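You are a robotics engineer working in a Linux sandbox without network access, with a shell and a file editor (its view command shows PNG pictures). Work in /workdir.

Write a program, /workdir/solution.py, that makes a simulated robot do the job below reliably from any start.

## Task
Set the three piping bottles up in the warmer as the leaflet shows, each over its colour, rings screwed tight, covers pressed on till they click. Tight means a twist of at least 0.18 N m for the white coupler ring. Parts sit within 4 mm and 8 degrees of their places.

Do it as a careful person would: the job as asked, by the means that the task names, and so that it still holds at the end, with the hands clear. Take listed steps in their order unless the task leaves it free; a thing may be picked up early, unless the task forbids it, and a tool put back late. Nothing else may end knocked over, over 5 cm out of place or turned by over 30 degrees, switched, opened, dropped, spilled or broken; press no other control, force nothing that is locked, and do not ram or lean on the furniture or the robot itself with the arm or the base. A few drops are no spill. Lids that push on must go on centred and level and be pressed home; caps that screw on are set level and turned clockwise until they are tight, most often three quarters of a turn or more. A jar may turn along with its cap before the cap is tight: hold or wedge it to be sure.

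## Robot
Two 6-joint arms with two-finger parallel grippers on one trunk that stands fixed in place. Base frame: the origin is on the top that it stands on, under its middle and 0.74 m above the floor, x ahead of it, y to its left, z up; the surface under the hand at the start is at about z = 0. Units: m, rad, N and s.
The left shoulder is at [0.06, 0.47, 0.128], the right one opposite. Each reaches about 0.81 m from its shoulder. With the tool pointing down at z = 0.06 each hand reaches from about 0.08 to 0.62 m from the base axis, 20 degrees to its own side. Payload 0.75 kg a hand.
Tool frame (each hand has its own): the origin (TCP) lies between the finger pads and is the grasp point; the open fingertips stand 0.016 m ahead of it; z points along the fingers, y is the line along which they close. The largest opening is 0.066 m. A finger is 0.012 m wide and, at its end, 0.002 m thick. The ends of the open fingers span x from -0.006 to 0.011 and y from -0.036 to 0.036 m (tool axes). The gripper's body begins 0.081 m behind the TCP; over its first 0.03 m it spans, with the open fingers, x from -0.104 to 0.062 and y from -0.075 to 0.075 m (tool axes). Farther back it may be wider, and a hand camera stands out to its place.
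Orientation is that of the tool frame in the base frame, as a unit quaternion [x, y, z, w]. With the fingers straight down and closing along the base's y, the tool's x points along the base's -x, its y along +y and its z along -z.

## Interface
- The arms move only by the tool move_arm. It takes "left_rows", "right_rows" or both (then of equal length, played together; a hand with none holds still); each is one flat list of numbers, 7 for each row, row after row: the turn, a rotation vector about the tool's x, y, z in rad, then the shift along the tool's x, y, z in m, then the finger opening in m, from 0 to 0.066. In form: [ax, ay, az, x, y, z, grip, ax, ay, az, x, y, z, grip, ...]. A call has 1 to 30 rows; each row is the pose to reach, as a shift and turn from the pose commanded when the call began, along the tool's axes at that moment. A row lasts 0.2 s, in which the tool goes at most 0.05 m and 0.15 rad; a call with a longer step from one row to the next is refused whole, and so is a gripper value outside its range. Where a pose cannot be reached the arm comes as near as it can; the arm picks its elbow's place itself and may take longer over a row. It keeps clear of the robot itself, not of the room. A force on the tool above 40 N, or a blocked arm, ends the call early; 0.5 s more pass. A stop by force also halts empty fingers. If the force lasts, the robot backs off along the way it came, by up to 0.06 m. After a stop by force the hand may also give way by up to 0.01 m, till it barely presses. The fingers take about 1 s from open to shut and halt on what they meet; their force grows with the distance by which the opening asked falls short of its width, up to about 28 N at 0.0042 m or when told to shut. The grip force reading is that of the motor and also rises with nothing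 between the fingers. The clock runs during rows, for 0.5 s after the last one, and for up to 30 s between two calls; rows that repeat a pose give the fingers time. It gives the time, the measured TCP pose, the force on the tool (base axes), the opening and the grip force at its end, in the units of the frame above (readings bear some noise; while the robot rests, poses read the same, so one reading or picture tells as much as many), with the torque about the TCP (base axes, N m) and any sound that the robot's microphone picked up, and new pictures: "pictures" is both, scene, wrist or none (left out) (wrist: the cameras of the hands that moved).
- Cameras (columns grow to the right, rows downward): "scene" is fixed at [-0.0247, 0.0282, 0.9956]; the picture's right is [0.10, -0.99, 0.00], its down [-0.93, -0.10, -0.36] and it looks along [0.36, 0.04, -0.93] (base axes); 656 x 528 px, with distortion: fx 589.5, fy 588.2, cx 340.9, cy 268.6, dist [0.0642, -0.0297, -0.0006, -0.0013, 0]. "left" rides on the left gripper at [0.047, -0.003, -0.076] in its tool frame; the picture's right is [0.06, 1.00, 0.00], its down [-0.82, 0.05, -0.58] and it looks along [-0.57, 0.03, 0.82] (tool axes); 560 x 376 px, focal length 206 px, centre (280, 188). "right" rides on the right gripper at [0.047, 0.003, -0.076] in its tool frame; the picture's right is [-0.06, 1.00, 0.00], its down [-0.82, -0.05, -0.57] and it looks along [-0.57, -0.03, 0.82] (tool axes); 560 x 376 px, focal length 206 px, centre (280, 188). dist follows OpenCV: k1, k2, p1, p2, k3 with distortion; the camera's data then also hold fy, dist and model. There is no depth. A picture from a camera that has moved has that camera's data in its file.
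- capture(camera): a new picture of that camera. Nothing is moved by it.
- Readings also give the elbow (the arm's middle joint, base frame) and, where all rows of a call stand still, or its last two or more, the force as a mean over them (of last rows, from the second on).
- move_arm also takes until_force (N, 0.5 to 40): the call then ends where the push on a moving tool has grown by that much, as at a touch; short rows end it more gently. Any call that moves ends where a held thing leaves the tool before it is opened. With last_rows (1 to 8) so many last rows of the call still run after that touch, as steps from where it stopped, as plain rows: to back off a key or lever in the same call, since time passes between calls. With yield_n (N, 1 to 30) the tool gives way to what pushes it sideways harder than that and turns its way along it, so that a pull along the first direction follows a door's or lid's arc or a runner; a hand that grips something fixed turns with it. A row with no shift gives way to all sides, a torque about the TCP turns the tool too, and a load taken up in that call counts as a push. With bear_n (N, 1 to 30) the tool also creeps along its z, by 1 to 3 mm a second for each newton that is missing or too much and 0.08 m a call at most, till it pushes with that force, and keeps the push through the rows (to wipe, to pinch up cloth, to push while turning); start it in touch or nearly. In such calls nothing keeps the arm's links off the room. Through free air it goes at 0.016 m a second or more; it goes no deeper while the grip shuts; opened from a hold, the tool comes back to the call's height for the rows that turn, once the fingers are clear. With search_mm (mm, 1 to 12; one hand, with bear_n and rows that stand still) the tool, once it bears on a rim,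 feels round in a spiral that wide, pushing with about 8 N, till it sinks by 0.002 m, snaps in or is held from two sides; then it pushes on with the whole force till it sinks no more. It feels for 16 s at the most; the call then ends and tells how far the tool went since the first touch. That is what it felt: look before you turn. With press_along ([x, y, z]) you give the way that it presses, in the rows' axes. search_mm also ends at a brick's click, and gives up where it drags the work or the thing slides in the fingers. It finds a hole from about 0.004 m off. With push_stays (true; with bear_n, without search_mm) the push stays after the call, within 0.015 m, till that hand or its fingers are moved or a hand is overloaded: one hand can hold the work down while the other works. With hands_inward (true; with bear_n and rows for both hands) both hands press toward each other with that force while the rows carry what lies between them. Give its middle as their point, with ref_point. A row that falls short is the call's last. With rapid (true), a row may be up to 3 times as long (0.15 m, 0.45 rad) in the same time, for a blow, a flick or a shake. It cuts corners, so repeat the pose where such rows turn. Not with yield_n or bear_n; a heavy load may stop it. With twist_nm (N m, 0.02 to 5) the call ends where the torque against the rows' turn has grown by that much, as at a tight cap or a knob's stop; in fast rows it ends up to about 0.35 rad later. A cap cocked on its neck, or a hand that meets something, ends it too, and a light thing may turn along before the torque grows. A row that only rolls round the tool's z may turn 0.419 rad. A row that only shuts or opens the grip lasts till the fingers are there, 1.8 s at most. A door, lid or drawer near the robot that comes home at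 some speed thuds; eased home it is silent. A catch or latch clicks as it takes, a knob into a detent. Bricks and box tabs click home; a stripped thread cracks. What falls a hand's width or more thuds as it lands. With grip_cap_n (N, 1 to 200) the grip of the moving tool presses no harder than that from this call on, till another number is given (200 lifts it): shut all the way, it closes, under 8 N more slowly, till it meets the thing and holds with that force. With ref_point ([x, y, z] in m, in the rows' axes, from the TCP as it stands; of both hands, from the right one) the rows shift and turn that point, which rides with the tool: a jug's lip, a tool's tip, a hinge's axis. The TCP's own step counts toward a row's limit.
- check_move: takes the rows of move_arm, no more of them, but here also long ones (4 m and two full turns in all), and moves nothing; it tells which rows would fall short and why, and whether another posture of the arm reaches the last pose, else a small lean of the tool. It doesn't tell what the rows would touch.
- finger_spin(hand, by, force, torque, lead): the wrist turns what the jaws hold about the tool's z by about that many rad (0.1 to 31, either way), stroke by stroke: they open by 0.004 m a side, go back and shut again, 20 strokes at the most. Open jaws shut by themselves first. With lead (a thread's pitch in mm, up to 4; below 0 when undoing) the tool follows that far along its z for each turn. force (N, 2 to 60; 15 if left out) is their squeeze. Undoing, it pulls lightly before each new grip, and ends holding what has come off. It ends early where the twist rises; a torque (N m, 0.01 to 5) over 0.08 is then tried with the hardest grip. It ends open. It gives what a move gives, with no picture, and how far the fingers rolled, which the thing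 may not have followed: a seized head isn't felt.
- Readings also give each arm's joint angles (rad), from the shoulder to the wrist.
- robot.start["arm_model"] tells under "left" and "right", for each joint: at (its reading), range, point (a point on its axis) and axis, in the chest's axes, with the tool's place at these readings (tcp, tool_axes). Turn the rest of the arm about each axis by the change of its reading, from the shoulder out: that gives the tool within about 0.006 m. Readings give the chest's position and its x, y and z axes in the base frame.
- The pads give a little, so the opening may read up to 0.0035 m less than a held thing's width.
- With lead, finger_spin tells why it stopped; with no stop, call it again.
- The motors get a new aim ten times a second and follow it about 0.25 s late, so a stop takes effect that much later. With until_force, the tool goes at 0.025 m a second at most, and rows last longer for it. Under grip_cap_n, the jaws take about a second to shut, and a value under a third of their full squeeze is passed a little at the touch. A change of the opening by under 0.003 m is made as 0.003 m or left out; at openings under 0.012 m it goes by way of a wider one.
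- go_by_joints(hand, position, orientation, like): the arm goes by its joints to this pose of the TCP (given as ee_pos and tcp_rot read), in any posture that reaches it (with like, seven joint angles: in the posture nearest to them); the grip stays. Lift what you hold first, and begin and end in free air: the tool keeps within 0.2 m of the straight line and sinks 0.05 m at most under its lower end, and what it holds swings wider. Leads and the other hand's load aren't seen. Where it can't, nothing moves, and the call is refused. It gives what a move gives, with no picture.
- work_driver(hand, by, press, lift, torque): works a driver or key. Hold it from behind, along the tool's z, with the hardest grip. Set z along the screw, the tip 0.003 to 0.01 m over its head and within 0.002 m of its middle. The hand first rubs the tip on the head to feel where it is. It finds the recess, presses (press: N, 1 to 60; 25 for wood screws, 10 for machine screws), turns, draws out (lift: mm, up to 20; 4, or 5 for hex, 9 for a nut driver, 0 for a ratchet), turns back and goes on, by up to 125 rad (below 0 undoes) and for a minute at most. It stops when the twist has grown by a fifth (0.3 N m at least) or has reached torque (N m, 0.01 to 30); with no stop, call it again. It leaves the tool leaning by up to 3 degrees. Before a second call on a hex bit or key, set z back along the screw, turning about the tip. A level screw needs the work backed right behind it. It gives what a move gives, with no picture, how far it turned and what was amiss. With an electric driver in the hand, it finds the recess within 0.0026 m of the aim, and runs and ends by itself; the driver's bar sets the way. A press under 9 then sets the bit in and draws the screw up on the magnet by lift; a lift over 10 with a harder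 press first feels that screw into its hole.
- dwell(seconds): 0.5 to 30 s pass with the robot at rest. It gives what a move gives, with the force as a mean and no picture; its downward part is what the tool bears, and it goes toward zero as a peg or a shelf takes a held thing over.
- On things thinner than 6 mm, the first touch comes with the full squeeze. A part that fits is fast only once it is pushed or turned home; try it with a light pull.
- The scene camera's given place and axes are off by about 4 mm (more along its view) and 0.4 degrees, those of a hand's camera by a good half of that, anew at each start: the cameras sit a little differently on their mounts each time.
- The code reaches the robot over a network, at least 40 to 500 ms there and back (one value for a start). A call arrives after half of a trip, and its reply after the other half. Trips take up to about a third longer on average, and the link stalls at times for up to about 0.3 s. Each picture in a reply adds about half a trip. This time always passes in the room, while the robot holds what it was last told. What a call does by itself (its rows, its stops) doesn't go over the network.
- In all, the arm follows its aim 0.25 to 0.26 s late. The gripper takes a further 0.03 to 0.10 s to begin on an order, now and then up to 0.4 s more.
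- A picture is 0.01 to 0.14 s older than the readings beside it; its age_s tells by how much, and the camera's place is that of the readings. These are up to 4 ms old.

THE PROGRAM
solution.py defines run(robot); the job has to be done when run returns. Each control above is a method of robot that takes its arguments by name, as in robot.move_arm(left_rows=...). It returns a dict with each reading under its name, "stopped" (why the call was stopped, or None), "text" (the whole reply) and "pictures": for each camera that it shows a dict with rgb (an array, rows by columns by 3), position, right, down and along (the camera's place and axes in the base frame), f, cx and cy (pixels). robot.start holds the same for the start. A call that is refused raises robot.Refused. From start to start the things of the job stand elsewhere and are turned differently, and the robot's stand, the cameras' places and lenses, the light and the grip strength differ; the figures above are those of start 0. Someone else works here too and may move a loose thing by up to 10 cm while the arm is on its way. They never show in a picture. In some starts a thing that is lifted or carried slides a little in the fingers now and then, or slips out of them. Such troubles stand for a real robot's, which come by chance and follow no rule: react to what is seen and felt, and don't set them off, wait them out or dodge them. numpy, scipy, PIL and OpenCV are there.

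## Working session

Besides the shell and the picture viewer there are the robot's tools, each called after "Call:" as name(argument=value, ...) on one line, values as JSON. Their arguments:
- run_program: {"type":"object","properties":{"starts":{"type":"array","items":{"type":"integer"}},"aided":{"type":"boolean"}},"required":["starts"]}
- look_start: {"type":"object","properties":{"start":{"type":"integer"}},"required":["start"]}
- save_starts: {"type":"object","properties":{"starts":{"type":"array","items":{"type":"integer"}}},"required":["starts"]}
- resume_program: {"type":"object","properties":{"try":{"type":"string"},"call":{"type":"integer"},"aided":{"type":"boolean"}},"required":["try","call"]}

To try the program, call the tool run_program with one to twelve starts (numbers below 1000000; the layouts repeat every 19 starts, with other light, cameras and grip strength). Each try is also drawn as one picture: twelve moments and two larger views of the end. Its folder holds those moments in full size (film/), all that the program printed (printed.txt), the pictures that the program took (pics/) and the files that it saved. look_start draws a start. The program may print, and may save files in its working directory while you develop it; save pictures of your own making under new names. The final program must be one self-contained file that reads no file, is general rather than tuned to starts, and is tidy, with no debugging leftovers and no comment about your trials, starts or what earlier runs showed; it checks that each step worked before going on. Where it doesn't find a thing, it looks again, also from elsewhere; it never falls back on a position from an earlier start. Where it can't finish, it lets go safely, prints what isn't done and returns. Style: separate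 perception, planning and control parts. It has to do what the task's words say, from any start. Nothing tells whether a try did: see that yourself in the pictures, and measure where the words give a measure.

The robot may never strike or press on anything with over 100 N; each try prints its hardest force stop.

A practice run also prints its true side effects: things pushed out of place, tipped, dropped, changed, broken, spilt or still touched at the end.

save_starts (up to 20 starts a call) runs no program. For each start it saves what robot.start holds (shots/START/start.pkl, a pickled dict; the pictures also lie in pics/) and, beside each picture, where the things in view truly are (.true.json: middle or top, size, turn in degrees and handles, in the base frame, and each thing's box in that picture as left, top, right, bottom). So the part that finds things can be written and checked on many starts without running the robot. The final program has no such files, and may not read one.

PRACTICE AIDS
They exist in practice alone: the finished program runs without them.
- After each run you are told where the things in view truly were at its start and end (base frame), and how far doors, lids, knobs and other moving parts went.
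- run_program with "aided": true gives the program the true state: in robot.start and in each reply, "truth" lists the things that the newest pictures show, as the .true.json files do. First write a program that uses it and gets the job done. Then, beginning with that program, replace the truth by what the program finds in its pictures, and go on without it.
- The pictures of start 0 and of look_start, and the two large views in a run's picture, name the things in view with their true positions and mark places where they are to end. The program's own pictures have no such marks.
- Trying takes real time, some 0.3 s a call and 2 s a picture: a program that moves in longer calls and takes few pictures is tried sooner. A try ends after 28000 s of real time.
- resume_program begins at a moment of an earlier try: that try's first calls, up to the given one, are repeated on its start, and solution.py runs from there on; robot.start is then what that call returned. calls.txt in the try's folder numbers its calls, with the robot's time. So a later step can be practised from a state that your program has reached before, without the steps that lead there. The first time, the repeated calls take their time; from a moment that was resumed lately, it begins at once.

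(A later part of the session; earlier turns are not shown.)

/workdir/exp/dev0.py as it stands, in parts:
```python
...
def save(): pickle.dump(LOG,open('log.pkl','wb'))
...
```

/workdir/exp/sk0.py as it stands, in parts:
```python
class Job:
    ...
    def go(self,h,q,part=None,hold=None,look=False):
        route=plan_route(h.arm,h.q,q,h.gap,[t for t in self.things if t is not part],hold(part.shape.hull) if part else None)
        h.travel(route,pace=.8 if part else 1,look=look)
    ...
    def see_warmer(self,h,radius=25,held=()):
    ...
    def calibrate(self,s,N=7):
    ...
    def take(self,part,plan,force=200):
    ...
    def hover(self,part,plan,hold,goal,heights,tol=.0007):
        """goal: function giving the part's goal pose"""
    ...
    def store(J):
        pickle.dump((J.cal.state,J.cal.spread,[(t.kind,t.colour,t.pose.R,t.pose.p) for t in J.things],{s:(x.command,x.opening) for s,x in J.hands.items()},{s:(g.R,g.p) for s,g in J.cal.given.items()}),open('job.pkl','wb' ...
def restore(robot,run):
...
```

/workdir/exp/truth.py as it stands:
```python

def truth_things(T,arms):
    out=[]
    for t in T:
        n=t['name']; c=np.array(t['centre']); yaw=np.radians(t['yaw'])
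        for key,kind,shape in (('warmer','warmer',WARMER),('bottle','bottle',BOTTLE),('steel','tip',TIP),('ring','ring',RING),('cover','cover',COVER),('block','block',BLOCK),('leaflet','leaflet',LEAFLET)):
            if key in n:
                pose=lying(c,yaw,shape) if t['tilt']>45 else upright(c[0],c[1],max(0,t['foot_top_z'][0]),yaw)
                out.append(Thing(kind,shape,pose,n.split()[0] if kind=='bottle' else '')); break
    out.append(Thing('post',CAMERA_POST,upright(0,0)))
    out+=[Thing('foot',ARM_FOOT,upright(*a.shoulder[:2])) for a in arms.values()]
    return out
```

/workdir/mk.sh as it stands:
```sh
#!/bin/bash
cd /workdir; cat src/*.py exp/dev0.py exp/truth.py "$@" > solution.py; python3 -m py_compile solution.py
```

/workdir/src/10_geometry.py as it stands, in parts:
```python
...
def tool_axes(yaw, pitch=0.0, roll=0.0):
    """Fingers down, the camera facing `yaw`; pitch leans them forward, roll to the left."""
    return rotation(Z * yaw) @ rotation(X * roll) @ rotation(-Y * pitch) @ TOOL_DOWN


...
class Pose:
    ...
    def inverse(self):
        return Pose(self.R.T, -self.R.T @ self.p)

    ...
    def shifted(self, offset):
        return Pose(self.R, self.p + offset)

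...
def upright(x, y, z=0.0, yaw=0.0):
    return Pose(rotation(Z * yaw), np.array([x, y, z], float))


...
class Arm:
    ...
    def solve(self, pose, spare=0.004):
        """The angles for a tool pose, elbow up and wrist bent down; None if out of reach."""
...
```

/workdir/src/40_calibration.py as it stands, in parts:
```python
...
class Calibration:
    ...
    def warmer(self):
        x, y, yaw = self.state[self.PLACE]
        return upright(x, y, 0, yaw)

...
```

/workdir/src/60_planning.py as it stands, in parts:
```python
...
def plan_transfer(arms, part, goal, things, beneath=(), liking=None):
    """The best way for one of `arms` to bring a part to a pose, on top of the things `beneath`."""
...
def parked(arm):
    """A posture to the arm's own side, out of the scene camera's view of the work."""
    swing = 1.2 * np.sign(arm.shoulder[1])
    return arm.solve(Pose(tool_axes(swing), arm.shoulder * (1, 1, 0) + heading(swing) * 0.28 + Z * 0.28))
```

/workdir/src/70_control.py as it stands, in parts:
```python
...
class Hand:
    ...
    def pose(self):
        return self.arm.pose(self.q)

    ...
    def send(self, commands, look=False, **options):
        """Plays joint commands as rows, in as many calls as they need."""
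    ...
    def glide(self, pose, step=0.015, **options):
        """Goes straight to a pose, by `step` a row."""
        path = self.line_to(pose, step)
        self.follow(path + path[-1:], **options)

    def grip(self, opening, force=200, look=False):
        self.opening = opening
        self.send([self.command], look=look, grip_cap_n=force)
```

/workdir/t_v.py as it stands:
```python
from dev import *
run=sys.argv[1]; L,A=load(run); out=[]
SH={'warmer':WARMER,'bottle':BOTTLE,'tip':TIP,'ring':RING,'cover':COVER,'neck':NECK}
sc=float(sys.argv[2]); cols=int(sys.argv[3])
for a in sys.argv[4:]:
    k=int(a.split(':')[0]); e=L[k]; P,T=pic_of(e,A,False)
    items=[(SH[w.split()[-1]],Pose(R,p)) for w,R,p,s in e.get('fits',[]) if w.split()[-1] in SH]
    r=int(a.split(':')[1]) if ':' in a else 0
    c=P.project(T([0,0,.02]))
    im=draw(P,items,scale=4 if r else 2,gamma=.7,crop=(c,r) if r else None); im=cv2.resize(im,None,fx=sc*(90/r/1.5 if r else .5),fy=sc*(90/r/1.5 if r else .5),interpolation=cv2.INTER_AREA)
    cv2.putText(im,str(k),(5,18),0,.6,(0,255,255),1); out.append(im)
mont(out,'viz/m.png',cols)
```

Call:
resume_program(try="012_start4", call=131, aided=true)

```text
start 4: the program ran to its end; ended at 526 s after 74 calls; force stops 0; side effects: none; picture: runs/013_start4/film.png
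truly, at the start (base frame, m): melt warmer middle [0.252, 0.228, 0.023], turned 178.0 degrees; orange piping bottle middle [0.506, 0.353, 0.046], turned -11.0 degrees; steel piping tip middle [0.235, 0.065, 0.021], turned -152.0 degrees; green piping bottle middle [0.263, 0.369, 0.046], turned 117.0 degrees; steel piping tip middle [0.31, 0.081, 0.021], turned 82.0 degrees; purple piping bottle middle [0.27, -0.016, 0.046], turned 44.0 degrees; steel piping tip middle [0.229, -0.145, 0.021], turned -150.0 degrees; white coupler ring middle [0.469, 0.112, 0.008], turned -61.0 degrees; black tip cover middle [0.47, -0.176, 0.01], turned -7.0 degrees; white coupler ring middle [0.37, -0.026, 0.008], turned 117.0 degrees; black tip cover middle [0.163, -0.276, 0.01], turned 100.0 degrees; white coupler ring middle [0.089, -0.04, 0.008], turned 17.0 degrees; black tip cover middle [0.173, 0.018, 0.01], turned 16.0 degrees; nozzle block middle [0.36, -0.16, 0.007], turned -90.0 degrees; leaflet middle [0.653, 0.177, 0.133], turned -90.0 degrees
truly, at the end (base frame, m): melt warmer middle [0.253, 0.228, 0.023], turned 178.0 degrees; orange piping bottle middle [0.327, 0.225, 0.06], turned 85.0 degrees; steel piping tip middle [0.327, 0.225, 0.119], turned -142.0 degrees; green piping bottle middle [0.253, 0.227, 0.06], turned 178.0 degrees; steel piping tip middle [0.253, 0.227, 0.119], turned 89.0 degrees; purple piping bottle middle [0.178, 0.232, 0.06], turned 88.0 degrees; steel piping tip middle [0.178, 0.232, 0.12], turned -134.0 degrees; white coupler ring middle [0.327, 0.225, 0.102], turned 56.0 degrees; black tip cover middle [0.47, -0.176, 0.01], turned -7.0 degrees; white coupler ring middle [0.253, 0.227, 0.102], turned 173.0 degrees; black tip cover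 middle [0.163, -0.276, 0.01], turned 100.0 degrees; white coupler ring middle [0.089, -0.04, 0.008], turned 17.0 degrees; black tip cover middle [0.173, 0.018, 0.01], turned 16.0 degrees; leaflet middle [0.653, 0.177, 0.133], turned -90.0 degrees; nozzle block middle [0.36, -0.16, 0.007], turned -90.0 degrees
.4   9.5 -12.4  13.1  14.1 -10.9]  [('ring', [0.327, 0.225, 0.102], 63.0, 0), ('ring', [0.254, 0.228, 0.103], -111.0, 1)]
gripped [('bottle', [0.252, 0.228, 0.06], 175.0, 0), ('ring', [0.327, 0.225, 0.102], 63.0, 0), ('ring', [0.252, 0.228, 0.103], -111.0, 0)]
  [2.1, -2.2, -0.2] [0.22, 0.02, 0.01] turned -1.00 [ 2.4 -8.4  0.3 -1.4  6.1 -0.8]  [('ring', [0.327, 0.225, 0.102], 63.0, 0), ('ring', [0.253, 0.229, 0.103], -169.0, 1)]
  [3.4, -1.5, 1.1] [0.07, 0.12, -0.02] turned -1.43 [0. 0. 0. 0. 0. 0.] stopped in row 6 (left hand): the torque grew by the amount  [('ring', [0.327, 0.225, 0.102], 63.0, 0), ('ring', [0.254, 0.227, 0.103], 173.0, 1)]
0 [0.08, 0.12, 0.04] q6 -0.803 lag 13 [178.0, 85.0, 62.0, 173.0] {'stopped': None}
1 [0.15, 0.19, 0.18] q6 -0.792 lag 32 [178.0, 84.0, 61.0, 173.0] {'stopped': None}
2 [0.26, 0.18, 0.39] q6 -0.780 lag 50 [178.0, 84.0, 61.0, 173.0] {'stopped': None}
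3 [0.21, 0.09, 0.47] q6 -0.761 lag 61 [178.0, 84.0, 60.0, 173.0] {'stopped': None}
4 [0.26, 0.17, 0.49] q6 -0.735 lag 65 [178.0, 84.0, 59.0, 173.0] {'stopped': None}
5 [-0.1, -0.14, 0.52] q6 -0.703 lag 63 [178.0, 84.0, 58.0, 173.0] {'stopped': None}
6 [-0.05, -0.13, 0.48] q6 -0.672 lag 62 [178.0, 84.0, 58.0, 173.0] {'stopped': None}
7 [0.25, 0.08, 0.35] q6 -0.627 lag 47 [178.0, 84.0, 57.0, 173.0] {'stopped': None}
8 [-0.08, -0.15, 0.38] q6 -0.600 lag 50 [178.0, 84.0, 57.0, 173.0] {'stopped': None}
9 [0.02, -0.04, 0.36] q6 -0.560 lag 40 [178.0, 84.0, 57.0, 173.0] {'stopped': None}
10 [-0.01, -0.05, 0.33] q6 -0.529 lag 39 [178.0, 84.0, 56.0, 173.0] {'stopped': None}
11 [-0.07, -0.13, 0.3] q6 -0.503 lag 43 [178.0, 84.0, 56.0, 173.0] {'stopped': None}
12 [-0.01, -0.04, 0.28] q6 -0.463 lag 33 [178.0, 84.0, 56.0, 173.0] {'stopped': None}
13 [-0.04, -0.06, 0.22] q6 -0.431 lag 31 [178.0, 84.0, 56.0, 173.0] {'stopped': None}
14 [0.01, -0.03, 0.23] q6 -0.398 lag 28 [178.0, 84.0, 56.0, 173.0] {'stopped': None}
15 [-0.01, 0.0, 0.3] q6 -0.380 lag 40 [178.0, 84.0, 56.0, 173.0] {'stopped': None}
16 [-0.02, -0.12, 0.45] q6 -0.290 lag 50 [178.0, 84.0, 56.0, 173.0] {'stopped': None}
17 [0.1, 0.16, 0.49] q6 -0.197 lag 57 [178.0, 84.0, 56.0, 173.0] {'stopped': None}
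18 [0.16, 0.09, 0.33] q6 -0.082 lag 42 [178.0, 85.0, 56.0, 173.0] {'stopped': None}
19 [0.14, -0.06, 0.41] q6 0.009 lag 51 [178.0, 85.0, 56.0, 173.0] {'stopped': None}
20 [0.2, 0.15, 0.3] q6 0.122 lag 38 [178.0, 85.0, 56.0, 173.0] {'stopped': None}
21 [0.09, 0.06, 0.21] q6 0.237 lag 23 [178.0, 85.0, 56.0, 173.0] {'stopped': None}
```

```bash
cd /workdir; cat runs/013_start4/printed.txt | cut -c1-260 | head -30; grep -v '^  ' runs/013_start4/log.txt | cut -c1-200 | head -48
```

```text
gripped [('bottle', [0.252, 0.228, 0.06], 178.0, 0), ('ring', [0.327, 0.225, 0.102], 63.0, 0), ('ring', [0.252, 0.227, 0.107], -18.0, 0)]
  [2.7, -2.2, -0.1] [-0.06, -0.12, 0.0] turned -1.00 [ 5.6 -8.1  1.7 -7.4  2.   6.6]  [('ring', [0.327, 0.225, 0.102], 63.0, 0), ('ring', [0.252, 0.228, 0.107], -75.0, 0)]
  [-3.8, 5.3, 1.0] [0.01, -0.09, 0.09] turned -1.99 [  2.6  13.1 -12.8  -0.5   9.5  10. ]  [('ring', [0.327, 0.225, 0.102], 63.0, 0), ('ring', [0.253, 0.227, 0.106], -132.0, 1)]
gripped [('bottle', [0.253, 0.228, 0.06], 175.0, 1), ('ring', [0.327, 0.225, 0.102], 63.0, 0), ('ring', [0.253, 0.227, 0.106], -132.0, 1)]
  [2.8, -2.5, 2.1] [0.18, 0.05, 0.03] turned -1.00 [ 2.8 -6.5  0.7 -6.9  2.5  4.3]  [('ring', [0.327, 0.225, 0.102], 63.0, 0), ('ring', [0.252, 0.228, 0.106], 171.0, 1)]
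  [-4.4, 4.3, 3.4] [0.01, -0.09, 0.06] turned -1.99 [-0.4 11.2 -8.8 -4.1  7.8  9.8]  [('ring', [0.327, 0.225, 0.102], 63.0, 0), ('ring', [0.253, 0.227, 0.105], 114.0, 1)]
gripped [('bottle', [0.253, 0.229, 0.061], 177.0, 1), ('ring', [0.327, 0.225, 0.102], 63.0, 0), ('ring', [0.252, 0.23, 0.105], 117.0, 1)]
  [1.7, -4.8, 0.7] [0.12, 0.06, 0.04] turned -1.00 [  3.6 -10.7   5.5  -2.1  -0.4   3.7]  [('ring', [0.327, 0.225, 0.102], 63.0, 0), ('ring', [0.253, 0.23, 0.105], 59.0, 2)]
  [-4.1, 1.3, 0.6] [-0.08, -0.26, 0.08] turned -2.00 [10.2  6.6 -4.1 -1.5  7.9  4.1]  [('ring', [0.327, 0.225, 0.102], 63.0, 0), ('ring', [0.254, 0.228, 0.104], 2.0, 1)]
gripped [('bottle', [0.252, 0.229, 0.06], 176.0, 1), ('ring', [0.327, 0.225, 0.102], 63.0, 0), ('ring', [0.252, 0.23, 0.104], 3.0, 1)]
  [2.7, -2.3, 0.1] [0.17, 0.03, 0.03] turned -1.00 [-2.9 -8.2  2.4  6.3  6.6 -9.1]  [('ring', [0.327, 0.225, 0.102], 63.0, 0), ('ring', [0.253, 0.23, 0.104], -54.0, 2)]
  [-4.2, 1.9, -0.5] [-0.05, -0.23, 0.1] turned -2.00 [  1.4   9.5 -12.4  13.1  14.1 -10.9]  [('ring', [0.327, 0.225, 0.102], 63.0, 0), ('ring', [0.254, 0.228, 0.103], -111.0, 1)]
gripped [('bottle', [0.252, 0.228, 0.06], 175.0, 0), ('ring', [0.327, 0.225, 0.102], 63.0, 0), ('ring', [0.252, 0.228, 0.103], -111.0, 0)]
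  [2.1, -2.2, -0.2] [0.22, 0.02, 0.01] turned -1.00 [ 2.4 -8.4  0.3 -1.4  6.1 -0.8]  [('ring', [0.327, 0.225, 0.102], 63.0, 0), ('ring', [0.253, 0.229, 0.103], -169.0, 1)]
  [3.4, -1.5, 1.1] [0.07, 0.12, -0.02] turned -1.43 [0. 0. 0. 0. 0. 0.] stopped in row 6 (left hand): the torque grew by the amount  [('ring', [0.327, 0.225, 0.102], 63.0, 0), ('ring', [0.254, 0.227, 0.103], 173.0, 1)]
0 [0.08, 0.12, 0.04] q6 -0.803 lag 13 [178.0, 85.0, 62.0, 173.0] {'stopped': None}
1 [0.15, 0.19, 0.18] q6 -0.792 lag 32 [178.0, 84.0, 61.0, 173.0] {'stopped': None}
2 [0.26, 0.18, 0.39] q6 -0.780 lag 50 [178.0, 84.0, 61.0, 173.0] {'stopped': None}
3 [0.21, 0.09, 0.47] q6 -0.761 lag 61 [178.0, 84.0, 60.0, 173.0] {'stopped': None}
4 [0.26, 0.17, 0.49] q6 -0.735 lag 65 [178.0, 84.0, 59.0, 173.0] {'stopped': None}
5 [-0.1, -0.14, 0.52] q6 -0.703 lag 63 [178.0, 84.0, 58.0, 173.0] {'stopped': None}
6 [-0.05, -0.13, 0.48] q6 -0.672 lag 62 [178.0, 84.0, 58.0, 173.0] {'stopped': None}
7 [0.25, 0.08, 0.35] q6 -0.627 lag 47 [178.0, 84.0, 57.0, 173.0] {'stopped': None}
8 [-0.08, -0.15, 0.38] q6 -0.600 lag 50 [178.0, 84.0, 57.0, 173.0] {'stopped': None}
9 [0.02, -0.04, 0.36] q6 -0.560 lag 40 [178.0, 84.0, 57.0, 173.0] {'stopped': None}
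10 [-0.01, -0.05, 0.33] q6 -0.529 lag 39 [178.0, 84.0, 56.0, 173.0] {'stopped': None}
11 [-0.07, -0.13, 0.3] q6 -0.503 lag 43 [178.0, 84.0, 56.0, 173.0] {'stopped': None}
12 [-0.01, -0.04, 0.28] q6 -0.463 lag 33 [178.0, 84.0, 56.0, 173.0] {'stopped': None}
13 [-0.04, -0.06, 0.22] q6 -0.431 lag 31 [178.0, 84.0, 56.0, 173.0] {'stopped': None}
14 [0.01, -0.03, 0.23] q6 -0.398 lag 28 [178.0, 84.0, 56.0, 173.0] {'stopped': None}
0 travel<go<onto l t=371.8 [248.3 225.8 167.2] cmd [-0.8  1.3 -5.3] F [0.2, -0.2, 2.0] T [0.14, 0.1, 0.07] gap 0.055 0.1  
1 glide<onto l t=373.7 [249.6 228.  141.6] cmd [-0.7  1.4 -5.1] F [0.3, -0.4, 3.1] T [0.12, 0.04, 0.04] gap 0.055 0.1  
2 glide<onto l t=375.7 [249.5 227.1 115.3] cmd [-1.2  1.9 -3.8] F [0.0, -0.1, 2.4] T [0.12, 0.04, 0.1] gap 0.055 0.1  
3 glide<onto l t=377.4 [248.7 226.8 118. ] cmd [-1.  -2.6  5.5] F [0.6, -0.3, -4.4] T [-0.17, -0.09, -0.07] gap 0.055 0.2  
4 grip<onto l t=379.2 [248.3 225.7 119.9] cmd [ 0.1 -1.1  3.6] F [0.6, 0.8, 0.8] T [-0.11, -0.01, -0.02] gap 0.0363 23.4  
5  l t=382.5 [249.4 230.  118.9] cmd [0.1 1.1 1.7] F [2.7, -2.2, -0.1] T [-0.06, -0.12, 0.0] gap 0.0363 22.9  
6  l t=385.7 [253.8 230.2 118.1] cmd [ 2.  -1.1 -0.2] F [-3.8, 5.3, 1.0] T [0.01, -0.09, 0.09] gap 0.0363 23.3  
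7 grip l t=387.5 [254.5 229.3 118.2] cmd [ 1.3 -0.2 -0.3] F [-2.9, 1.3, -0.8] T [0.03, -0.15, -0.01] gap 0.0542 0.1  
8 glide l t=389.3 [254.2 228.4 159.9] cmd [2.  1.2 4.1] F [-0.2, -0.7, -2.3] T [-0.14, -0.11, 0.09] gap 0.0542 0.1  
9 travel<go<onto l t=393.7 [247.5 226.8 164.5] cmd [-0.1  0.3 -3.7] F [0.4, -0.6, 2.4] T [0.14, 0.03, 0.1] gap 0.0542 0.1  
10 glide<onto l t=395.6 [248.3 227.5 140.6] cmd [ 0.4  1.3 -4.9] F [-0.4, -0.6, 2.4] T [0.11, 0.05, 0.08] gap 0.0542 0.0  
11 glide<onto l t=397.5 [250.  225.3 114.6] cmd [-1.1  4.2 -3.8] F [-0.1, -0.6, 2.5] T [0.1, 0.09, 0.12] gap 0.0542 0.1  
12 glide<onto l t=399.2 [247.  225.7 115.5] cmd [-1.4  2.3  2.2] F [1.8, -4.2, -1.2] T [-0.15, -0.06, -0.06] gap 0.0542 0.1  
13 grip<onto l t=401.5 [247.  226.1 115.5] cmd [-1.1  0.7  2.3] F [0.9, -3.6, 0.8] T [-0.14, -0.02, -0.06] gap 0.036 22.6  
14  l t=404.8 [248.5 231.  114.7] cmd [-0.4  0.5  1.5] F [2.8, -2.5, 2.1] T [0.18, 0.05, 0.03] gap 0.036 22.3  
15  l t=408.0 [254.  231.1 114.1] cmd [ 0.3 -1.6 -0.6] F [-4.4, 4.3, 3.4] T [0.01, -0.09, 0.06] gap 0.036 22.9  
16 grip l t=409.7 [254.  230.7 112.7] cmd [ 0.4 -1.2  0.8] F [-2.4, 1.2, -1.2] T [-0.02, -0.18, 0.06] gap 0.054 0.1  
17 glide l t=411.5 [254.  231.9 152.4] cmd [ 1.  -1.6  6. ] F [-0.1, 0.6, -3.7] T [-0.12, -0.08, 0.12] gap 0.054 0.0  
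18 travel<go<onto l t=415.7 [246.  228.9 161.9] cmd [ 1.3 -1.7 -2.1] F [0.2, -0.7, 1.3] T [0.12, 0.13, 0.12] gap 0.054 0.0  
19 glide<onto l t=417.6 [247.2 229.3 135.2] cmd [ 1.8 -0.4 -0.5] F [-1.2, 0.4, 2.1] T [0.12, 0.05, 0.12] gap 0.054 0.1  
20 glide<onto l t=419.5 [247.1 228.7 109.9] cmd [ 1.8  0.8 -0.5] F [0.1, -0.4, 2.8] T [0.16, 0.07, 0.14] gap 0.054 0.2  
21 glide<onto l t=421.2 [248.4 228.4 114. ] cmd [ 0.9 -2.8  6.8] F [1.7, -1.2, -2.6] T [-0.03, 0.03, -0.02] gap 0.054 0.2  
22 grip<onto l t=423.0 [248.8 228.4 114.5] cmd [ 0.1 -1.7  5.3] F [0.5, -0.2, -0.2] T [-0.16, -0.03, -0.08] gap 0.036 22.9  
23  l t=426.3 [250.1 232.  113.8] cmd [-0.3  1.7  1.4] F [1.7, -4.8, 0.7] T [0.12, 0.06, 0.04] gap 0.036 22.9  
24  l t=429.5 [254.2 230.2 113.2] cmd [ 1.9  1.7 -0.8] F [-4.1, 1.3, 0.6] T [-0.08, -0.26, 0.08] gap 0.036 23.3  
25 grip l t=431.3 [255.  231.7 112.3] cmd [1.  0.1 0.2] F [-2.9, 1.4, -0.2] T [-0.08, -0.11, 0.07] gap 0.054 0.1  
26 glide l t=433.1 [257.4 232.6 151.3] cmd [-0.4 -0.5  6.7] F [-0.4, -0.4, -3.1] T [-0.1, -0.1, 0.05] gap 0.054 0.0  
27 travel<go<onto l t=437.6 [248.1 227.5 164.1] cmd [-0.7 -0.3 -5.2] F [-0.5, 0.6, 2.4] T [0.13, 0.07, 0.07] gap 0.054 0.1  
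28 glide<onto l t=439.6 [249.5 226.5 138.5] cmd [-0.5  2.4 -5.2] F [0.4, 0.5, 2.7] T [0.13, 0.08, 0.02] gap 0.054 0.1  
29 glide<onto l t=441.5 [248.8 227.9 112.7] cmd [-0.4  1.3 -3.8] F [-0.6, -1.3, 2.6] T [0.15, 0.11, 0.08] gap 0.054 0.0  
30 glide<onto l t=443.2 [247.9 228.2 115.9] cmd [ 0.2  0.9 -0. ] F [0.8, -4.2, -0.5] T [0.08, -0.05, 0.03] gap 0.054 0.0  
31 grip<onto l t=445.0 [248.8 228.3 115.7] cmd [-0.5  0.6  0.4] F [1.7, -3.7, 2.1] T [0.19, 0.18, 0.11] gap 0.036 22.9  
32  l t=448.2 [251.3 232.3 115.4] cmd [-1.3  1.4  1.1] F [2.7, -2.3, 0.1] T [0.17, 0.03, 0.03] gap 0.036 22.9  
33  l t=451.5 [254.7 230.6 114. ] cmd [ 1.7  1.  -0.2] F [-4.2, 1.9, -0.5] T [-0.05, -0.23, 0.1] gap 0.036 22.9  
34 grip l t=453.1 [255.2 230.3 113.3] cmd [1.1 1.3 0.4] F [-3.1, 1.4, -0.3] T [-0.07, -0.17, 0.11] gap 0.054 0.2  
35 glide l t=454.9 [255.4 229.7 153.6] cmd [1.1 0.4 5.5] F [0.2, 0.1, -3.2] T [-0.14, -0.12, 0.09] gap 0.054 0.0  
36 travel<go<onto l t=459.4 [246.8 226.8 162.5] cmd [ 0.5  0.3 -4.6] F [-0.2, -0.3, 0.7] T [0.14, 0.09, 0.09] gap 0.054 0.0  
37 glide<onto l t=461.3 [248.1 227.2 135.6] cmd [ 0.6  2.  -3.3] F [0.0, -0.6, 3.7] T [0.09, 0.11, 0.1] gap 0.054 0.1  
38 glide<onto l t=463.4 [248.7 226.5 111.1] cmd [-0.5  2.6 -3.2] F [0.3, -0.9, 2.5] T [0.15, 0.07, 0.09] gap 0.054 0.0  
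39 glide<onto l t=465.1 [248.7 226.4 111.8] cmd [-1.9  2.5  2.5] F [1.5, -5.0, 0.5] T [0.16, -0.02, 0.05] gap 0.054 0.1  
40 grip<onto l t=466.9 [248.4 226.9 112.4] cmd [-1.4  1.8  0.8] F [0.6, -1.3, 0.3] T [-0.05, -0.04, -0.04] gap 0.0358 22.8  
41  l t=470.1 [249.9 231.  111.2] cmd [-0.2  1.2  2. ] F [2.1, -2.2, -0.2] T [0.22, 0.02, 0.01] gap 0.0358 22.7  
42  l t=472.5 [253.1 228.6 110.8] cmd [0. 0. 0.] F [3.4, -1.5, 1.1] T [0.07, 0.12, -0.02] gap 0.036 23.4 stopped in row 6 (left hand): the torque grew by the amount asked; the commanded pose is now th
43 grip l t=474.1 [254.  229.9 109.5] cmd [-0.9 -1.2  1.3] F [2.8, -1.8, 1.3] T [0.06, 0.17, -0.06] gap 0.054 0.0  
44 glide l t=476.0 [252.5 232.8 149.9] cmd [ 2.5 -3.4  5.6] F [-0.5, -0.7, -3.8] T [-0.12, -0.09, 0.05] gap 0.054 0.0  
45 travel<go<onto l t=479.6 [326.6 224.3 164.9] cmd [-0.5  0.5 -8.6] F [0.2, -0.6, 1.3] T [0.09, 0.19, -0.01] gap 0.054 0.1  
46 glide<onto l t=481.5 [328.9 225.6 136.4] cmd [-0.5  1.9 -5.2] F [1.4, -2.1, 2.3] T [0.14, 0.14, 0.02] gap 0.054 0.0  
47 glide<onto l t=483.4 [327.7 224.8 110.8] cmd [-2.3  0.7 -4.9] F [0.8, 0.1, 2.9] T [0.15, 0.11, 0.0] gap 0.054 0.1  
```

```bash
cd /workdir; cat > exp/e11.py <<'E'

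def tr(h,names):
    return [(t['name'].split()[-1],t['centre'],t['yaw'],t['tilt']) for t in h.reply.get('truth',[]) if any(n in t['name'] for n in names) and (t['centre'][2]>.05 or 'warmer' in t['name'])]
def extra(h): return {k:v for k,v in h.reply.items() if not k.startswith(('left','right','chest')) and k not in('text','clock','pictures','truth')}
def run(robot):
  try:
    J=restore(robot,'013_start4')
    covers=sorted([t for t in J.things if t.kind=='cover'],key=lambda t:-t.pose.p[1])
    for k,side in enumerate(('left','right')):
        h=J.hands[side]; t=covers[k]
        if side=='right':
            J.go(J.hands['left'],parked(J.hands['left'].arm)); J.calibrate('right')
        b=J.stacks[k][0]; goal=lambda: upright(*J.cal.warmer(X*(k-1)*.075)[:2],.117)
        plan=plan_transfer({side:h.arm},t,goal(),J.things,J.stacks[k])
        if plan is None: t=covers[2]; plan=plan_transfer({side:h.arm},t,goal(),J.things,J.stacks[k])
        print('plan',np.degrees(np.arccos(-plan.take.tool.R[2,2])),np.degrees(np.arccos(-plan.give.tool.R[2,2])),plan.hold.R[:,2])
        hold=J.take(t,plan); print(tr(h,['cover'])); J.go(h,plan.give.above,t,hold,look=True)
        T=J.hover(t,plan,hold,goal,(.05,.03),tol=.001); print(tr(h,['cover']))
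        h.glide(h.pose.shifted(-Z*.018),step=.004,look=True,touching=True); print(tr(h,['cover']))
        if k==0:
            P=h.arm.pose(h.command)
            for i in range(14):
                cmd=h.arm.solve(P.shifted(-Z*.002*(i+1))); h.send([cmd,cmd],look=True)
                print(i,h.pose.p*1e3,h.reply[side+'_contact_force'],tr(h,['cover']),extra(h))
                if h.reply[side+'_contact_force'][2]>24 or len(extra(h))>1: break
        h.grip(.036,look=True); print('released',tr(h,['cover'])); h.glide(h.pose.shifted(Z*.05),look=True); t.pose=goal(); J.stacks[k].append(t)
        print(tr(h,['cover']))
    J.go(h,parked(h.arm)); h=J.hands['left']; side='left'; a=h.arm; c=J.cal.warmer(Z*.143); yaw0=np.arctan2(*(c-a.shoulder)[1::-1])
    R=tool_axes(yaw0); tool=Pose(R,c-R@[.003,0,.016]); h.opening=0.; J.go(h,a.solve(tool.shifted(Z*.05)),look=True)
    for dz in (.025,.015,.015):
        T=J.see_warmer(h,8); h.glide(tool.shifted(Z*dz)@T.inverse@h.pose,look=True)
    P=h.arm.pose(h.command)
    for i in range(20):
        cmd=h.arm.solve(P.shifted(-Z*(.006+.002*(i+1)))); h.send([cmd,cmd],look=True)
        print(i,h.pose.p*1e3,h.reply[side+'_contact_force'],tr(h,['cover'])[-1:],extra(h))
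        if h.reply[side+'_contact_force'][2]>32 or len(extra(h))>1: break
    h.glide(h.pose.shifted(Z*.05),look=True); print(tr(h,['cover']))
    J.store()
  finally: save()
E
./mk.sh exp/sk0.py exp/e11.py; tail -1 runs/013_start4/calls.txt
```

```text
205 526.2 s move_arm
```

Call:
resume_program(try="013_start4", call=205, aided=true)

```text
start 4: the program ran to its end; ended at 657 s after 56 calls; force stops 0; side effects: none; picture: runs/014_start4/film.png
truly, at the start (base frame, m): melt warmer middle [0.252, 0.228, 0.023], turned 178.0 degrees; orange piping bottle middle [0.506, 0.353, 0.046], turned -11.0 degrees; steel piping tip middle [0.235, 0.065, 0.021], turned -152.0 degrees; green piping bottle middle [0.263, 0.369, 0.046], turned 117.0 degrees; steel piping tip middle [0.31, 0.081, 0.021], turned 82.0 degrees; purple piping bottle middle [0.27, -0.016, 0.046], turned 44.0 degrees; steel piping tip middle [0.229, -0.145, 0.021], turned -150.0 degrees; white coupler ring middle [0.469, 0.112, 0.008], turned -61.0 degrees; black tip cover middle [0.47, -0.176, 0.01], turned -7.0 degrees; white coupler ring middle [0.37, -0.026, 0.008], turned 117.0 degrees; black tip cover middle [0.163, -0.276, 0.01], turned 100.0 degrees; white coupler ring middle [0.089, -0.04, 0.008], turned 17.0 degrees; black tip cover middle [0.173, 0.018, 0.01], turned 16.0 degrees; nozzle block middle [0.36, -0.16, 0.007], turned -90.0 degrees; leaflet middle [0.653, 0.177, 0.133], turned -90.0 degrees
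truly, at the end (base frame, m): melt warmer middle [0.253, 0.228, 0.023], turned 178.0 degrees; orange piping bottle middle [0.328, 0.225, 0.06], turned 85.0 degrees; steel piping tip middle [0.328, 0.225, 0.119], turned -142.0 degrees; green piping bottle middle [0.254, 0.227, 0.06], turned 177.0 degrees; steel piping tip middle [0.253, 0.227, 0.119], turned 88.0 degrees; purple piping bottle middle [0.178, 0.232, 0.06], turned 88.0 degrees; steel piping tip middle [0.178, 0.232, 0.12], turned -134.0 degrees; white coupler ring middle [0.328, 0.225, 0.102], turned 56.0 degrees; black tip cover middle [0.253, 0.227, 0.132], turned -74.0 degrees; white coupler ring middle [0.254, 0.227, 0.102], turned 173.0 degrees; black tip cover middle [0.163, -0.276, 0.01], turned 100.0 degrees; white coupler ring middle [0.089, -0.04, 0.008], turned 17.0 degrees; black tip cover middle [0.328, 0.225, 0.132], turned -107.0 degrees; leaflet middle [0.653, 0.177, 0.133], turned -90.0 degrees; nozzle block middle [0.36, -0.16, 0.007], turned -90.0 degrees
plan 45.00000000000001 45.0 [ 0.7  0.  -0.7]
[('cover', [0.173, 0.017, 0.06], 103.0, 90)]
[('cover', [0.328, 0.225, 0.16], -106.0, 1)]
[('cover', [0.328, 0.224, 0.141], -106.0, 1)]
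0 [326.  216.3 148.9] [0.4, -0.8, 2.1] [('cover', [0.328, 0.224, 0.139], -106.0, 1)] {'stopped': None}
1 [325.9 216.8 147.3] [0.0, -1.2, 2.1] [('cover', [0.328, 0.225, 0.137], -106.0, 1)] {'stopped': None}
2 [325.8 216.4 145.2] [1.1, -1.0, 2.0] [('cover', [0.328, 0.225, 0.135], -106.0, 1)] {'stopped': None}
3 [325.7 216.8 142.8] [-0.1, -2.7, 5.7] [('cover', [0.328, 0.225, 0.133], -106.0, 1)] {'stopped': None}
4 [325.7 216.7 143. ] [-0.1, -3.5, 8.8] [('cover', [0.328, 0.225, 0.133], -106.0, 0)] {'stopped': None}
5 [325.8 216.6 142.9] [-0.5, -1.5, 11.6] [('cover', [0.328, 0.225, 0.133], -106.0, 0)] {'stopped': None}
6 [326.  216.7 143. ] [-0.8, -0.8, 14.6] [('cover', [0.329, 0.225, 0.133], -106.0, 0)] {'stopped': None}
7 [325.5 216.9 141.7] [-1.0, -3.7, 18.0] [('cover', [0.328, 0.225, 0.132], -107.0, 0)] {'stopped': None, 'heard': 'snap'}
released [('cover', [0.328, 0.225, 0.132], -107.0, 0)]
[('cover', [0.328, 0.225, 0.132], -107.0, 0)]
plan 25.000000000000018 65.0 [-0.9  0.  -0.4]
[('cover', [0.47, -0.176, 0.066], 80.0, 90), ('cover', [0.328, 0.225, 0.132], -107.0, 0)]
[('cover', [0.255, 0.226, 0.152], -94.0, 1), ('cover', [0.328, 0.225, 0.132], -107.0, 0)]
[('cover', [0.255, 0.226, 0.136], -94.0, 0), ('cover', [0.328, 0.225, 0.132], -107.0, 0)]
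released [('cover', [0.253, 0.227, 0.133], -74.0, 0), ('cover', [0.328, 0.225, 0.132], -107.0, 0)]
[('cover', [0.253, 0.227, 0.133], -74.0, 0), ('cover', [0.328, 0.225, 0.132], -107.0, 0)]
0 [254.4 225.1 167.7] [0.1, -0.3, 3.1] [('cover', [0.328, 0.225, 0.132], -107.0, 0)] {'stopped': None}
1 [254.3 225.2 165.3] [-0.4, 0.0, 2.0] [('cover', [0.328, 0.225, 0.132], -107.0, 0)] {'stopped': None}
2 [254.5 224.9 163.8] [0.4, -1.0, 3.4] [('cover', [0.328, 0.225, 0.132], -107.0, 0)] {'stopped': None}
3 [254.9 224.5 163.8] [0.8, -0.7, 9.5] [('cover', [0.328, 0.225, 0.132], -107.0, 0)] {'stopped': None}
4 [255.  224.6 163.6] [-0.2, 0.1, 14.2] [('cover', [0.328, 0.225, 0.132], -107.0, 0)] {'stopped': None}
5 [255.3 224.3 163.6] [0.4, 0.9, 17.2] [('cover', [0.328, 0.225, 0.132], -107.0, 0)] {'stopped': None}
6 [255.  224.6 162.8] [-1.2, 3.0, 19.0] [('cover', [0.328, 0.225, 0.132], -107.0, 0)] {'stopped': None, 'heard': 'snap'}
[('cover', [0.253, 0.227, 0.132], -74.0, 0), ('cover', [0.328, 0.225, 0.132], -107.0, 0)]
```

```bash
cd /workdir; cut -c1-190 runs/014_start4/log.txt | sed -n '1,32p;52,112p'
```

```text
0 travel<go<take l t=531.2 [180.7  19.8  71.1] cmd [-2.3  2.5 -6.2] F [1.4, -0.5, 1.8] T [0.06, 0.14, -0.09] gap 0.0402 0.1  
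   fit cover 0.88 n=121 [-1.9 -1.5  1.1] [ 0.  -0.2  0.2]
   err [ -1.6  -0.9 -52.2]
1 glide<take l t=533.3 [180.2  18.8  39.1] cmd [-1.9  2.3 -5.1] F [0.6, -1.4, 1.7] T [0.13, 0.08, -0.17] gap 0.0402 0.1  
   fit cover 0.82 n=104 [ 0.5 -0.1  0.6] [ 0.  -0.1 -0. ]
   err [ -0.6  -0.1 -19.5]
2 glide<take l t=535.2 [179.9  19.   19.9] cmd [-0.9  2.4 -7.2] F [0.0, 1.5, 5.7] T [0.03, -0.03, -0.07] gap 0.0396 0.0  
   fit cover 0.66 n=89 [ 0.5  0.3 -0.3] [ 0.1 -0.2  0.1]
   err [ 0.2  0.1 -0.6]
3 grip<take l t=537.1 [180.2  18.6  20.2] cmd [-1.   2.5 -6.5] F [-0.8, 3.0, 6.0] T [0.0, -0.01, -0.01] gap 0.0186 22.6  
4 glide<take l t=539.3 [181.1  18.5  69.8] cmd [-0.1 -1.5 12.4] F [0.3, -1.0, -3.1] T [-0.08, -0.06, 0.19] gap 0.0186 23.4  
   fit held cover 0.57 n=51 [-0.6 -0.2  0.2] [ 0.2 -0.6  0.1]
   hold vs plan [0.  0.  0.5] [-126.4   -0.1  128.1]
5 travel<go l t=544.5 [323.  216.2 195.4] cmd [ 0.8 -0.2 -8.5] F [0.6, -0.4, 1.0] T [0.19, 0.02, 0.08] gap 0.0186 22.8  
   fit warmer 0.88 n=34 [-0.7 -0.5  1.9] [-0.3  0.1  0.2]
   hover 0.05 [ 1.8  1.  -4.8] [-0.5 -0.1 -0. ]
6 glide<hover l t=546.3 [323.7 217.2 189.3] cmd [0.9 2.6 3.4] F [3.1, -6.6, -0.2] T [0.14, 0.03, 0.07] gap 0.0186 22.6  
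   fit warmer 0.88 n=31 [-1.3 -0.6  1.5] [-0.3  0.1  0.1]
   hover 0.05 [0.6 0.1 1.1] [ 0.3 -0.3  0. ]
   fit warmer 0.88 n=32 [-1.3 -0.7  1.4] [-0.3  0.1  0.1]
   hover 0.03 [  0.5   0.1 -19.1] [ 0.3 -0.2  0. ]
7 glide<hover l t=548.2 [323.3 217.8 169.5] cmd [ 0.9  0.5 -5.8] F [-0.2, -1.1, 1.6] T [0.17, -0.02, 0.08] gap 0.0186 22.9  
   fit warmer 0.92 n=29 [-1.3  0.2  1.5] [0.1 0.  0.1]
   hover 0.03 [ 0.8 -0.7  0.8] [ 0.6 -0.3 -0. ]
8 glide<hover l t=549.9 [323.3 216.1 168.6] cmd [ 0.8 -1.5 -0.4] F [-3.4, 4.7, -1.1] T [-0.18, 0.0, -0.04] gap 0.0186 22.7  
   fit warmer 0.92 n=29 [-1.1  0.4  0.7] [0.1 0.1 0. ]
   hover 0.03 [1.  0.8 0.8] [-0.1 -0.1  0. ]
9 glide<hover l t=551.6 [325.7 216.8 169.8] cmd [ 1.1 -0.2  5.5] F [-0.7, 0.2, -1.8] T [-0.03, 0.05, 0.04] gap 0.0186 23.2  
   fit warmer 0.91 n=29 [-0.4  0.3  1.7] [0.1 0.  0. ]
   hover 0.03 [-0.8  0.1  0.7] [ 0.1 -0.2 -0. ]
10 glide l t=554.1 [326.  216.2 150.3] cmd [-1.3  1.1 -5. ] F [-0.3, -1.7, 1.9] T [0.17, 0.01, 0.02] gap 0.0186 23.2  
11  l t=555.7 [326.  216.3 148.9] cmd [-1.4  1.  -5.6] F [0.4, -0.8, 2.1] T [0.14, 0.02, 0.08] gap 0.0186 22.7  
   fit warmer 0.90 n=252 [ 0.6 -1.2  0.1] [-0.1 -0.2 -0.2]
28 travel<go<calibrate r t=594.3 [246.6  55.3 176.1] cmd [-0.9 -0.6  3.7] F [3.5, 7.4, 0.2] T [-0.1, 0.1, 0.03] gap 0.0659 0.0  
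   fit warmer 0.94 n=256 [ 0.7 -0.7  0.3] [-0.  -0.1 -0.5]
29 travel<go<calibrate r t=596.6 [178.4 127.  209.8] cmd [ 0.3  0.3 -5.2] F [-1.1, -11.7, -4.1] T [0.14, 0.02, 0.05] gap 0.0659 0.0  
   fit warmer 0.86 n=233 [ 6.4 -1.9  4.8] [ 0.4 -0.8 -1.9]
   rejected
30 travel<go<calibrate r t=599.2 [176.4 106.6 145.6] cmd [ 3.  -2.4  7.8] F [0.6, 8.8, 0.0] T [-0.12, 0.03, -0.09] gap 0.0659 0.0  
   fit warmer 0.89 n=204 [3.6 2.7 5.8] [ 0.5 -0.5 -1.2]
   rejected
31 travel<go<take r t=603.2 [ 480.6 -176.8   72.8] cmd [-0.6 -1.7 -3.7] F [-7.4, -4.0, 0.6] T [-0.03, 0.1, 0.04] gap 0.04 0.0  
   fit cover 0.94 n=83 [-2.2 -5.3  1.4] [-0.  -0.  -0.3]
   err [ -5.7  -5.5 -52.7]
32 glide<take r t=605.3 [ 475.  -181.8   30. ] cmd [-0.8  0.8 16. ] F [11.2, 6.3, -1.1] T [-0.03, 0.12, 0.02] gap 0.04 0.0  
   fit cover 0.90 n=93 [0.8 1.4 1.5] [-0.  -0.1  0.1]
   err [ 0.7  1.  -8.4]
33 glide<take r t=607.0 [ 476.6 -179.5   23.9] cmd [-1.7 -0.2  1.5] F [9.2, 4.5, -0.6] T [-0.05, 0.15, 0.03] gap 0.04 0.0  
   fit cover 0.90 n=93 [-0.2  0.4  0.5] [-0.  -0.1  0.1]
   err [-1.1 -0.9 -1.8]
34 grip<take r t=608.9 [ 476.  -179.8   22.3] cmd [-0.   0.8  4.3] F [-0.1, 0.0, 0.4] T [0.03, -0.08, 0.0] gap 0.0185 22.8  
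35 glide<take r t=611.1 [ 476.3 -180.6   77.7] cmd [0.4 2.5 8.1] F [0.0, -0.3, -3.9] T [0.02, -0.13, -0.02] gap 0.0185 23.3  
   fit held cover 0.98 n=56 [-0.4  0.1  1.6] [-0.1 -0.6  0.1]
   hold vs plan [1.3 0.  0.8] [ 0.1 -0.2  0.2]
36 travel<go r t=616.0 [248.4 218.5 191.9] cmd [  1.6   0.8 -11.8] F [1.2, 0.0, 2.3] T [-0.12, 0.03, 0.08] gap 0.0185 23.4  
   fit warmer 0.00 n=0 [0. 0. 0.] [0. 0. 0.]
   rejected
   hover 0.05 [ 3.2  0.1 -3.3] [0.3 1.9 0. ]
37 glide<hover r t=617.7 [251.3 218.4 185. ] cmd [ 3.5  0.8 -1.4] F [-3.3, -5.5, -0.6] T [0.09, -0.08, -0.07] gap 0.0185 23.0  
   fit warmer 0.00 n=0 [0. 0. 0.] [0. 0. 0.]
   rejected
   hover 0.05 [1.  0.1 3.7] [ 0.1 -0.1 -0. ]
38 glide<hover r t=619.3 [250.2 219.  186.9] cmd [ 4.5 -1.2 13.5] F [0.2, 1.4, -1.4] T [-0.03, -0.01, 0.0] gap 0.0185 23.1  
   fit warmer 0.00 n=0 [0. 0. 0.] [0. 0. 0.]
   rejected
   hover 0.05 [ 2.2 -0.5  1.7] [-0.1 -0.2 -0. ]
   fit warmer 0.00 n=0 [0. 0. 0.] [0. 0. 0.]
   rejected
   hover 0.03 [  2.2  -0.5 -18.3] [-0.1 -0.2 -0. ]
39 glide<hover r t=621.1 [252.1 218.3 167. ] cmd [  3.2  -1.  -10.1] F [0.1, -0.4, 2.7] T [-0.09, 0.05, 0.13] gap 0.0185 22.8  
   fit warmer 0.00 n=0 [0. 0. 0.] [0. 0. 0.]
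   rejected
   hover 0.03 [0.  0.3 1.6] [0.1 0.3 0. ]
40 glide r t=623.6 [251.6 218.9 151.3] cmd [  3.4  -2.3 -14. ] F [-0.3, 1.5, 2.4] T [-0.06, 0.02, 0.12] gap 0.0185 22.9  
41 grip r t=625.2 [255.2 217.6 147.2] cmd [-0.1 -1.  -9.9] F [-1.4, -2.7, 0.8] T [-0.01, 0.08, 0.04] gap 0.0356 0.1  
42 glide r t=627.4 [254.8 218.2 188.7] cmd [ 0.  -0.8 20.1] F [-0.3, 0.6, -3.2] T [0.09, 0.0, -0.06] gap 0.0356 0.0  
43 travel<go r t=634.2 [ 155.6 -734.1  263. ] cmd [ 2.9  6.  18.4] F [1.5, -3.9, 2.0] T [-0.14, -0.07, 0.01] gap 0.0356 0.0  
44 travel<go l t=638.0 [254.9 225.4 200.2] cmd [-1.2 -0.8  2.7] F [-0.2, -0.9, 1.9] T [0.12, 0.16, 0.0] gap 0.0 17.9  
   fit warmer 0.85 n=154 [0.2 0.4 1. ] [-0.  -0.2 -0.4]
45 glide l t=639.9 [253.4 227.3 180.2] cmd [-2.1 -1.5  6.1] F [3.3, -4.8, 1.1] T [0.18, 0.01, 0.02] gap 0.0 18.3  
   fit warmer 0.84 n=147 [ 0.4 -0.   0.5] [-0.3 -0.3 -0.3]
46 glide l t=641.6 [253.1 228.  172.7] cmd [ 0.  -0.4  3.2] F [3.3, -3.9, 1.8] T [0.17, 0.07, -0.01] gap 0.0 18.5  
   fit warmer 0.83 n=143 [0.3 0.5 0.4] [-0.1 -0.2 -0.2]
47 glide l t=643.4 [253.6 227.1 171.6] cmd [ 1.1 -3.4  1.3] F [-2.5, 3.8, -2.7] T [-0.16, -0.07, 0.02] gap 0.0 18.2  
48  l t=645.0 [254.4 225.1 167.7] cmd [-0.  -0.2 -4. ] F [0.1, -0.3, 3.1] T [0.09, 0.18, 0.02] gap 0.0 18.5  
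49  l t=646.6 [254.3 225.2 165.3] cmd [ 0.  -0.3 -3.6] F [-0.4, 0.0, 2.0] T [0.12, 0.13, 0.01] gap 0.0 18.2  
50  l t=648.2 [254.5 224.9 163.8] cmd [-0.1 -0.  -4.1] F [0.4, -1.0, 3.4] T [0.09, 0.16, 0.02] gap 0.0 18.7  
51  l t=649.9 [254.9 224.5 163.8] cmd [-0.5  0.4 -6.1] F [0.8, -0.7, 9.5] T [0.13, 0.18, 0.06] gap 0.0 18.4  
52  l t=651.5 [255.  224.6 163.6] cmd [-0.7  0.3 -7.9] F [-0.2, 0.1, 14.2] T [0.17, 0.22, 0.03] gap 0.0 18.2  
53  l t=653.1 [255.3 224.3 163.6] cmd [-0.9  0.6 -9.9] F [0.4, 0.9, 17.2] T [0.26, 0.24, 0.06] gap 0.0 18.0  
54  l t=654.8 [255.  224.6 162.8] cmd [ -0.6   0.3 -11.1] F [-1.2, 3.0, 19.0] T [0.26, 0.31, -0.01] gap 0.0 17.8  {'heard': 'snap'}
55 glide l t=657.0 [254.4 225.5 213. ] cmd [ 0.4 -0.9  6. ] F [0.5, -0.1, -3.5] T [-0.09, -0.14, 0.01] gap 0.0 17.7  
```

```bash
cd /workdir; cut -c1-190 runs/014_start4/log.txt | sed -n '36,60p'; cat t_cal.py | head -70; python3 t_v.py 014_start4 1 3 25 26 27 28 29 30 36 39 9
```

```text
15  l t=562.2 [325.7 216.7 143. ] cmd [-1.1  0.6 -7.7] F [-0.1, -3.5, 8.8] T [0.14, 0.08, 0.1] gap 0.0186 23.1  
16  l t=563.9 [325.8 216.6 142.9] cmd [-1.2  0.7 -9.6] F [-0.5, -1.5, 11.6] T [0.18, 0.14, 0.09] gap 0.0186 22.8  
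17  l t=565.5 [326.  216.7 143. ] cmd [ -1.4   0.7 -11.7] F [-0.8, -0.8, 14.6] T [0.24, 0.15, 0.13] gap 0.0186 22.9  
18  l t=567.1 [325.5 216.9 141.7] cmd [ -0.9   0.4 -12.4] F [-1.0, -3.7, 18.0] T [0.22, 0.17, 0.14] gap 0.0186 23.0  {'heard': 'snap'}
19 grip l t=569.6 [325.3 216.5 141.8] cmd [ -0.7   0.8 -12.6] F [1.4, -0.3, 0.0] T [0.05, -0.03, -0.02] gap 0.0356 0.2  
20 glide l t=571.9 [327.9 218.8 192.2] cmd [-0.8 -0.7  6.2] F [1.4, -0.9, -3.3] T [-0.21, 0.0, -0.04] gap 0.0356 0.0  
21 travel<go l t=576.1 [158.7 731.  272.3] cmd [ 1.4 -1.7  8.8] F [2.7, 5.6, 2.3] T [-0.11, 0.09, 0.0] gap 0.0356 0.1  
22 grip<calibrate r t=577.8 [ 157.1 -730.9  270.6] cmd [ 1.2 -1.   5.2] F [0.7, -1.9, 0.9] T [0.11, 0.1, 0.0] gap 0.04 0.0  
23 grip<calibrate r t=579.6 [ 157.4 -730.5  270. ] cmd [ 0.9 -1.5  5.8] F [1.3, -0.9, 1.3] T [0.11, 0.08, 0.01] gap 0.0659 0.0  
24 travel<go<calibrate r t=585.5 [314.5 104.1 133.4] cmd [-1.6  4.2  8. ] F [-5.8, -7.9, -0.2] T [-0.13, 0.03, 0.11] gap 0.0659 0.0  
   fit warmer 0.87 n=182 [ -0.8   7.  -11.8] [ 0.  -2.2  0.7]
25 travel<go<calibrate r t=587.7 [328.8  95.1 150.2] cmd [ 0.4 -0.3  6.3] F [-4.4, -5.0, -0.1] T [-0.05, 0.06, 0.09] gap 0.0659 0.1  
   fit warmer 0.91 n=247 [ 0.2 -1.   0.3] [-0.1 -0.1 -0.1]
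26 travel<go<calibrate r t=589.9 [292.   62.8 160.8] cmd [-2.3 -2.6 18.8] F [5.5, 8.6, -0.2] T [-0.07, 0.13, 0.06] gap 0.0659 0.1  
   fit warmer 0.94 n=230 [-0.2 -0.6  0.1] [ 0.1 -0.   0.2]
27 travel<go<calibrate r t=592.1 [317.5 113.3 143.5] cmd [-0.9 -1.7 -6.8] F [-6.4, -9.9, -2.4] T [0.07, -0.12, -0.06] gap 0.0659 0.0  
   fit warmer 0.90 n=252 [ 0.6 -1.2  0.1] [-0.1 -0.2 -0.2]
28 travel<go<calibrate r t=594.3 [246.6  55.3 176.1] cmd [-0.9 -0.6  3.7] F [3.5, 7.4, 0.2] T [-0.1, 0.1, 0.03] gap 0.0659 0.0  
   fit warmer 0.94 n=256 [ 0.7 -0.7  0.3] [-0.  -0.1 -0.5]
29 travel<go<calibrate r t=596.6 [178.4 127.  209.8] cmd [ 0.3  0.3 -5.2] F [-1.1, -11.7, -4.1] T [0.14, 0.02, 0.05] gap 0.0659 0.0  
   fit warmer 0.86 n=233 [ 6.4 -1.9  4.8] [ 0.4 -0.8 -1.9]
   rejected
30 travel<go<calibrate r t=599.2 [176.4 106.6 145.6] cmd [ 3.  -2.4  7.8] F [0.6, 8.8, 0.0] T [-0.12, 0.03, -0.09] gap 0.0659 0.0  
   fit warmer 0.89 n=204 [3.6 2.7 5.8] [ 0.5 -0.5 -1.2]
   rejected
from dev import *
usef=int(sys.argv[1])
for S in (0,3,5,9):
    st=pickle.load(open(f'shots/{S}/start.pkl','rb')); L=pickle.load(open(f'runs/005_start{S}/log.pkl','rb'))
    if S==0: print(Arm(st,'left').limits)
    C=Calibration(st); w=[t for t in json.load(open(f'shots/{S}/pics/000_scene.true.json'))['things'] if 'warmer' in t['name']][0]
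    C.place_warmer(truthpose(w),.003)
    out=[];ff=[]
    for e in L:
        s=e['side']; rep=e['rep']
        if s not in rep['pictures']: continue
        def pic():
            q=C.arms[s].angles(rep[s+'_joint angles'])+C.offsets(s); T=C.arms[s].pose(q)
            return q,T,Picture(rep['pictures'][s],T@C.mount(s))
        F=Fingers(rep[s+'_finger_gap'])
        q,T,P=pic()
        if e['tag']=='gap' and rep[s+'_finger_gap']>.015 and usef:
            f=fit_shape(P,F,T,[.003]*3+[.006]*3,reach=10,pivot=P.pose.p)
            G=free_twists(np.eye(3),T.p,P.pose.p); f.information=G.T@f.information@G
            ok=C.see_fingers(s,q,f); ff.append((round(f.score,2),round(C.last[1],1)))
        if e['tag']=='cal':
            for h in F.hulls(): P.hidden|=P.silhouette(T(h),4)
            W=C.warmer
            sh,sc=best_shift(P,WARMER,W,25)
            u=P.project(W(WARMER.centre)); R=turn_between(unit(P.ray(u)),unit(P.ray(u+sh)))
            g=W.turned(rotation_vector(R),P.pose.p)
            f=fit_shape(P,WARMER,g,[.01]*3+[.06]*3,reach=8)
            if f.score>.5:
                ok=C.see_warmer(s,q,f); out.append(np.r_[C.last[0]*1e3,C.last[1],f.score])
    out=np.array(out); print(S,ff); print('chi2',out[:,6].round()); print('rms',np.sqrt((out[6:20,:6]**2).mean(0)))
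    print(C.state[:12]*1e3); print(C.state[12:24]*1e3); print('sd',np.sqrt(np.diag(C.spread))[:12]*1e3)
```

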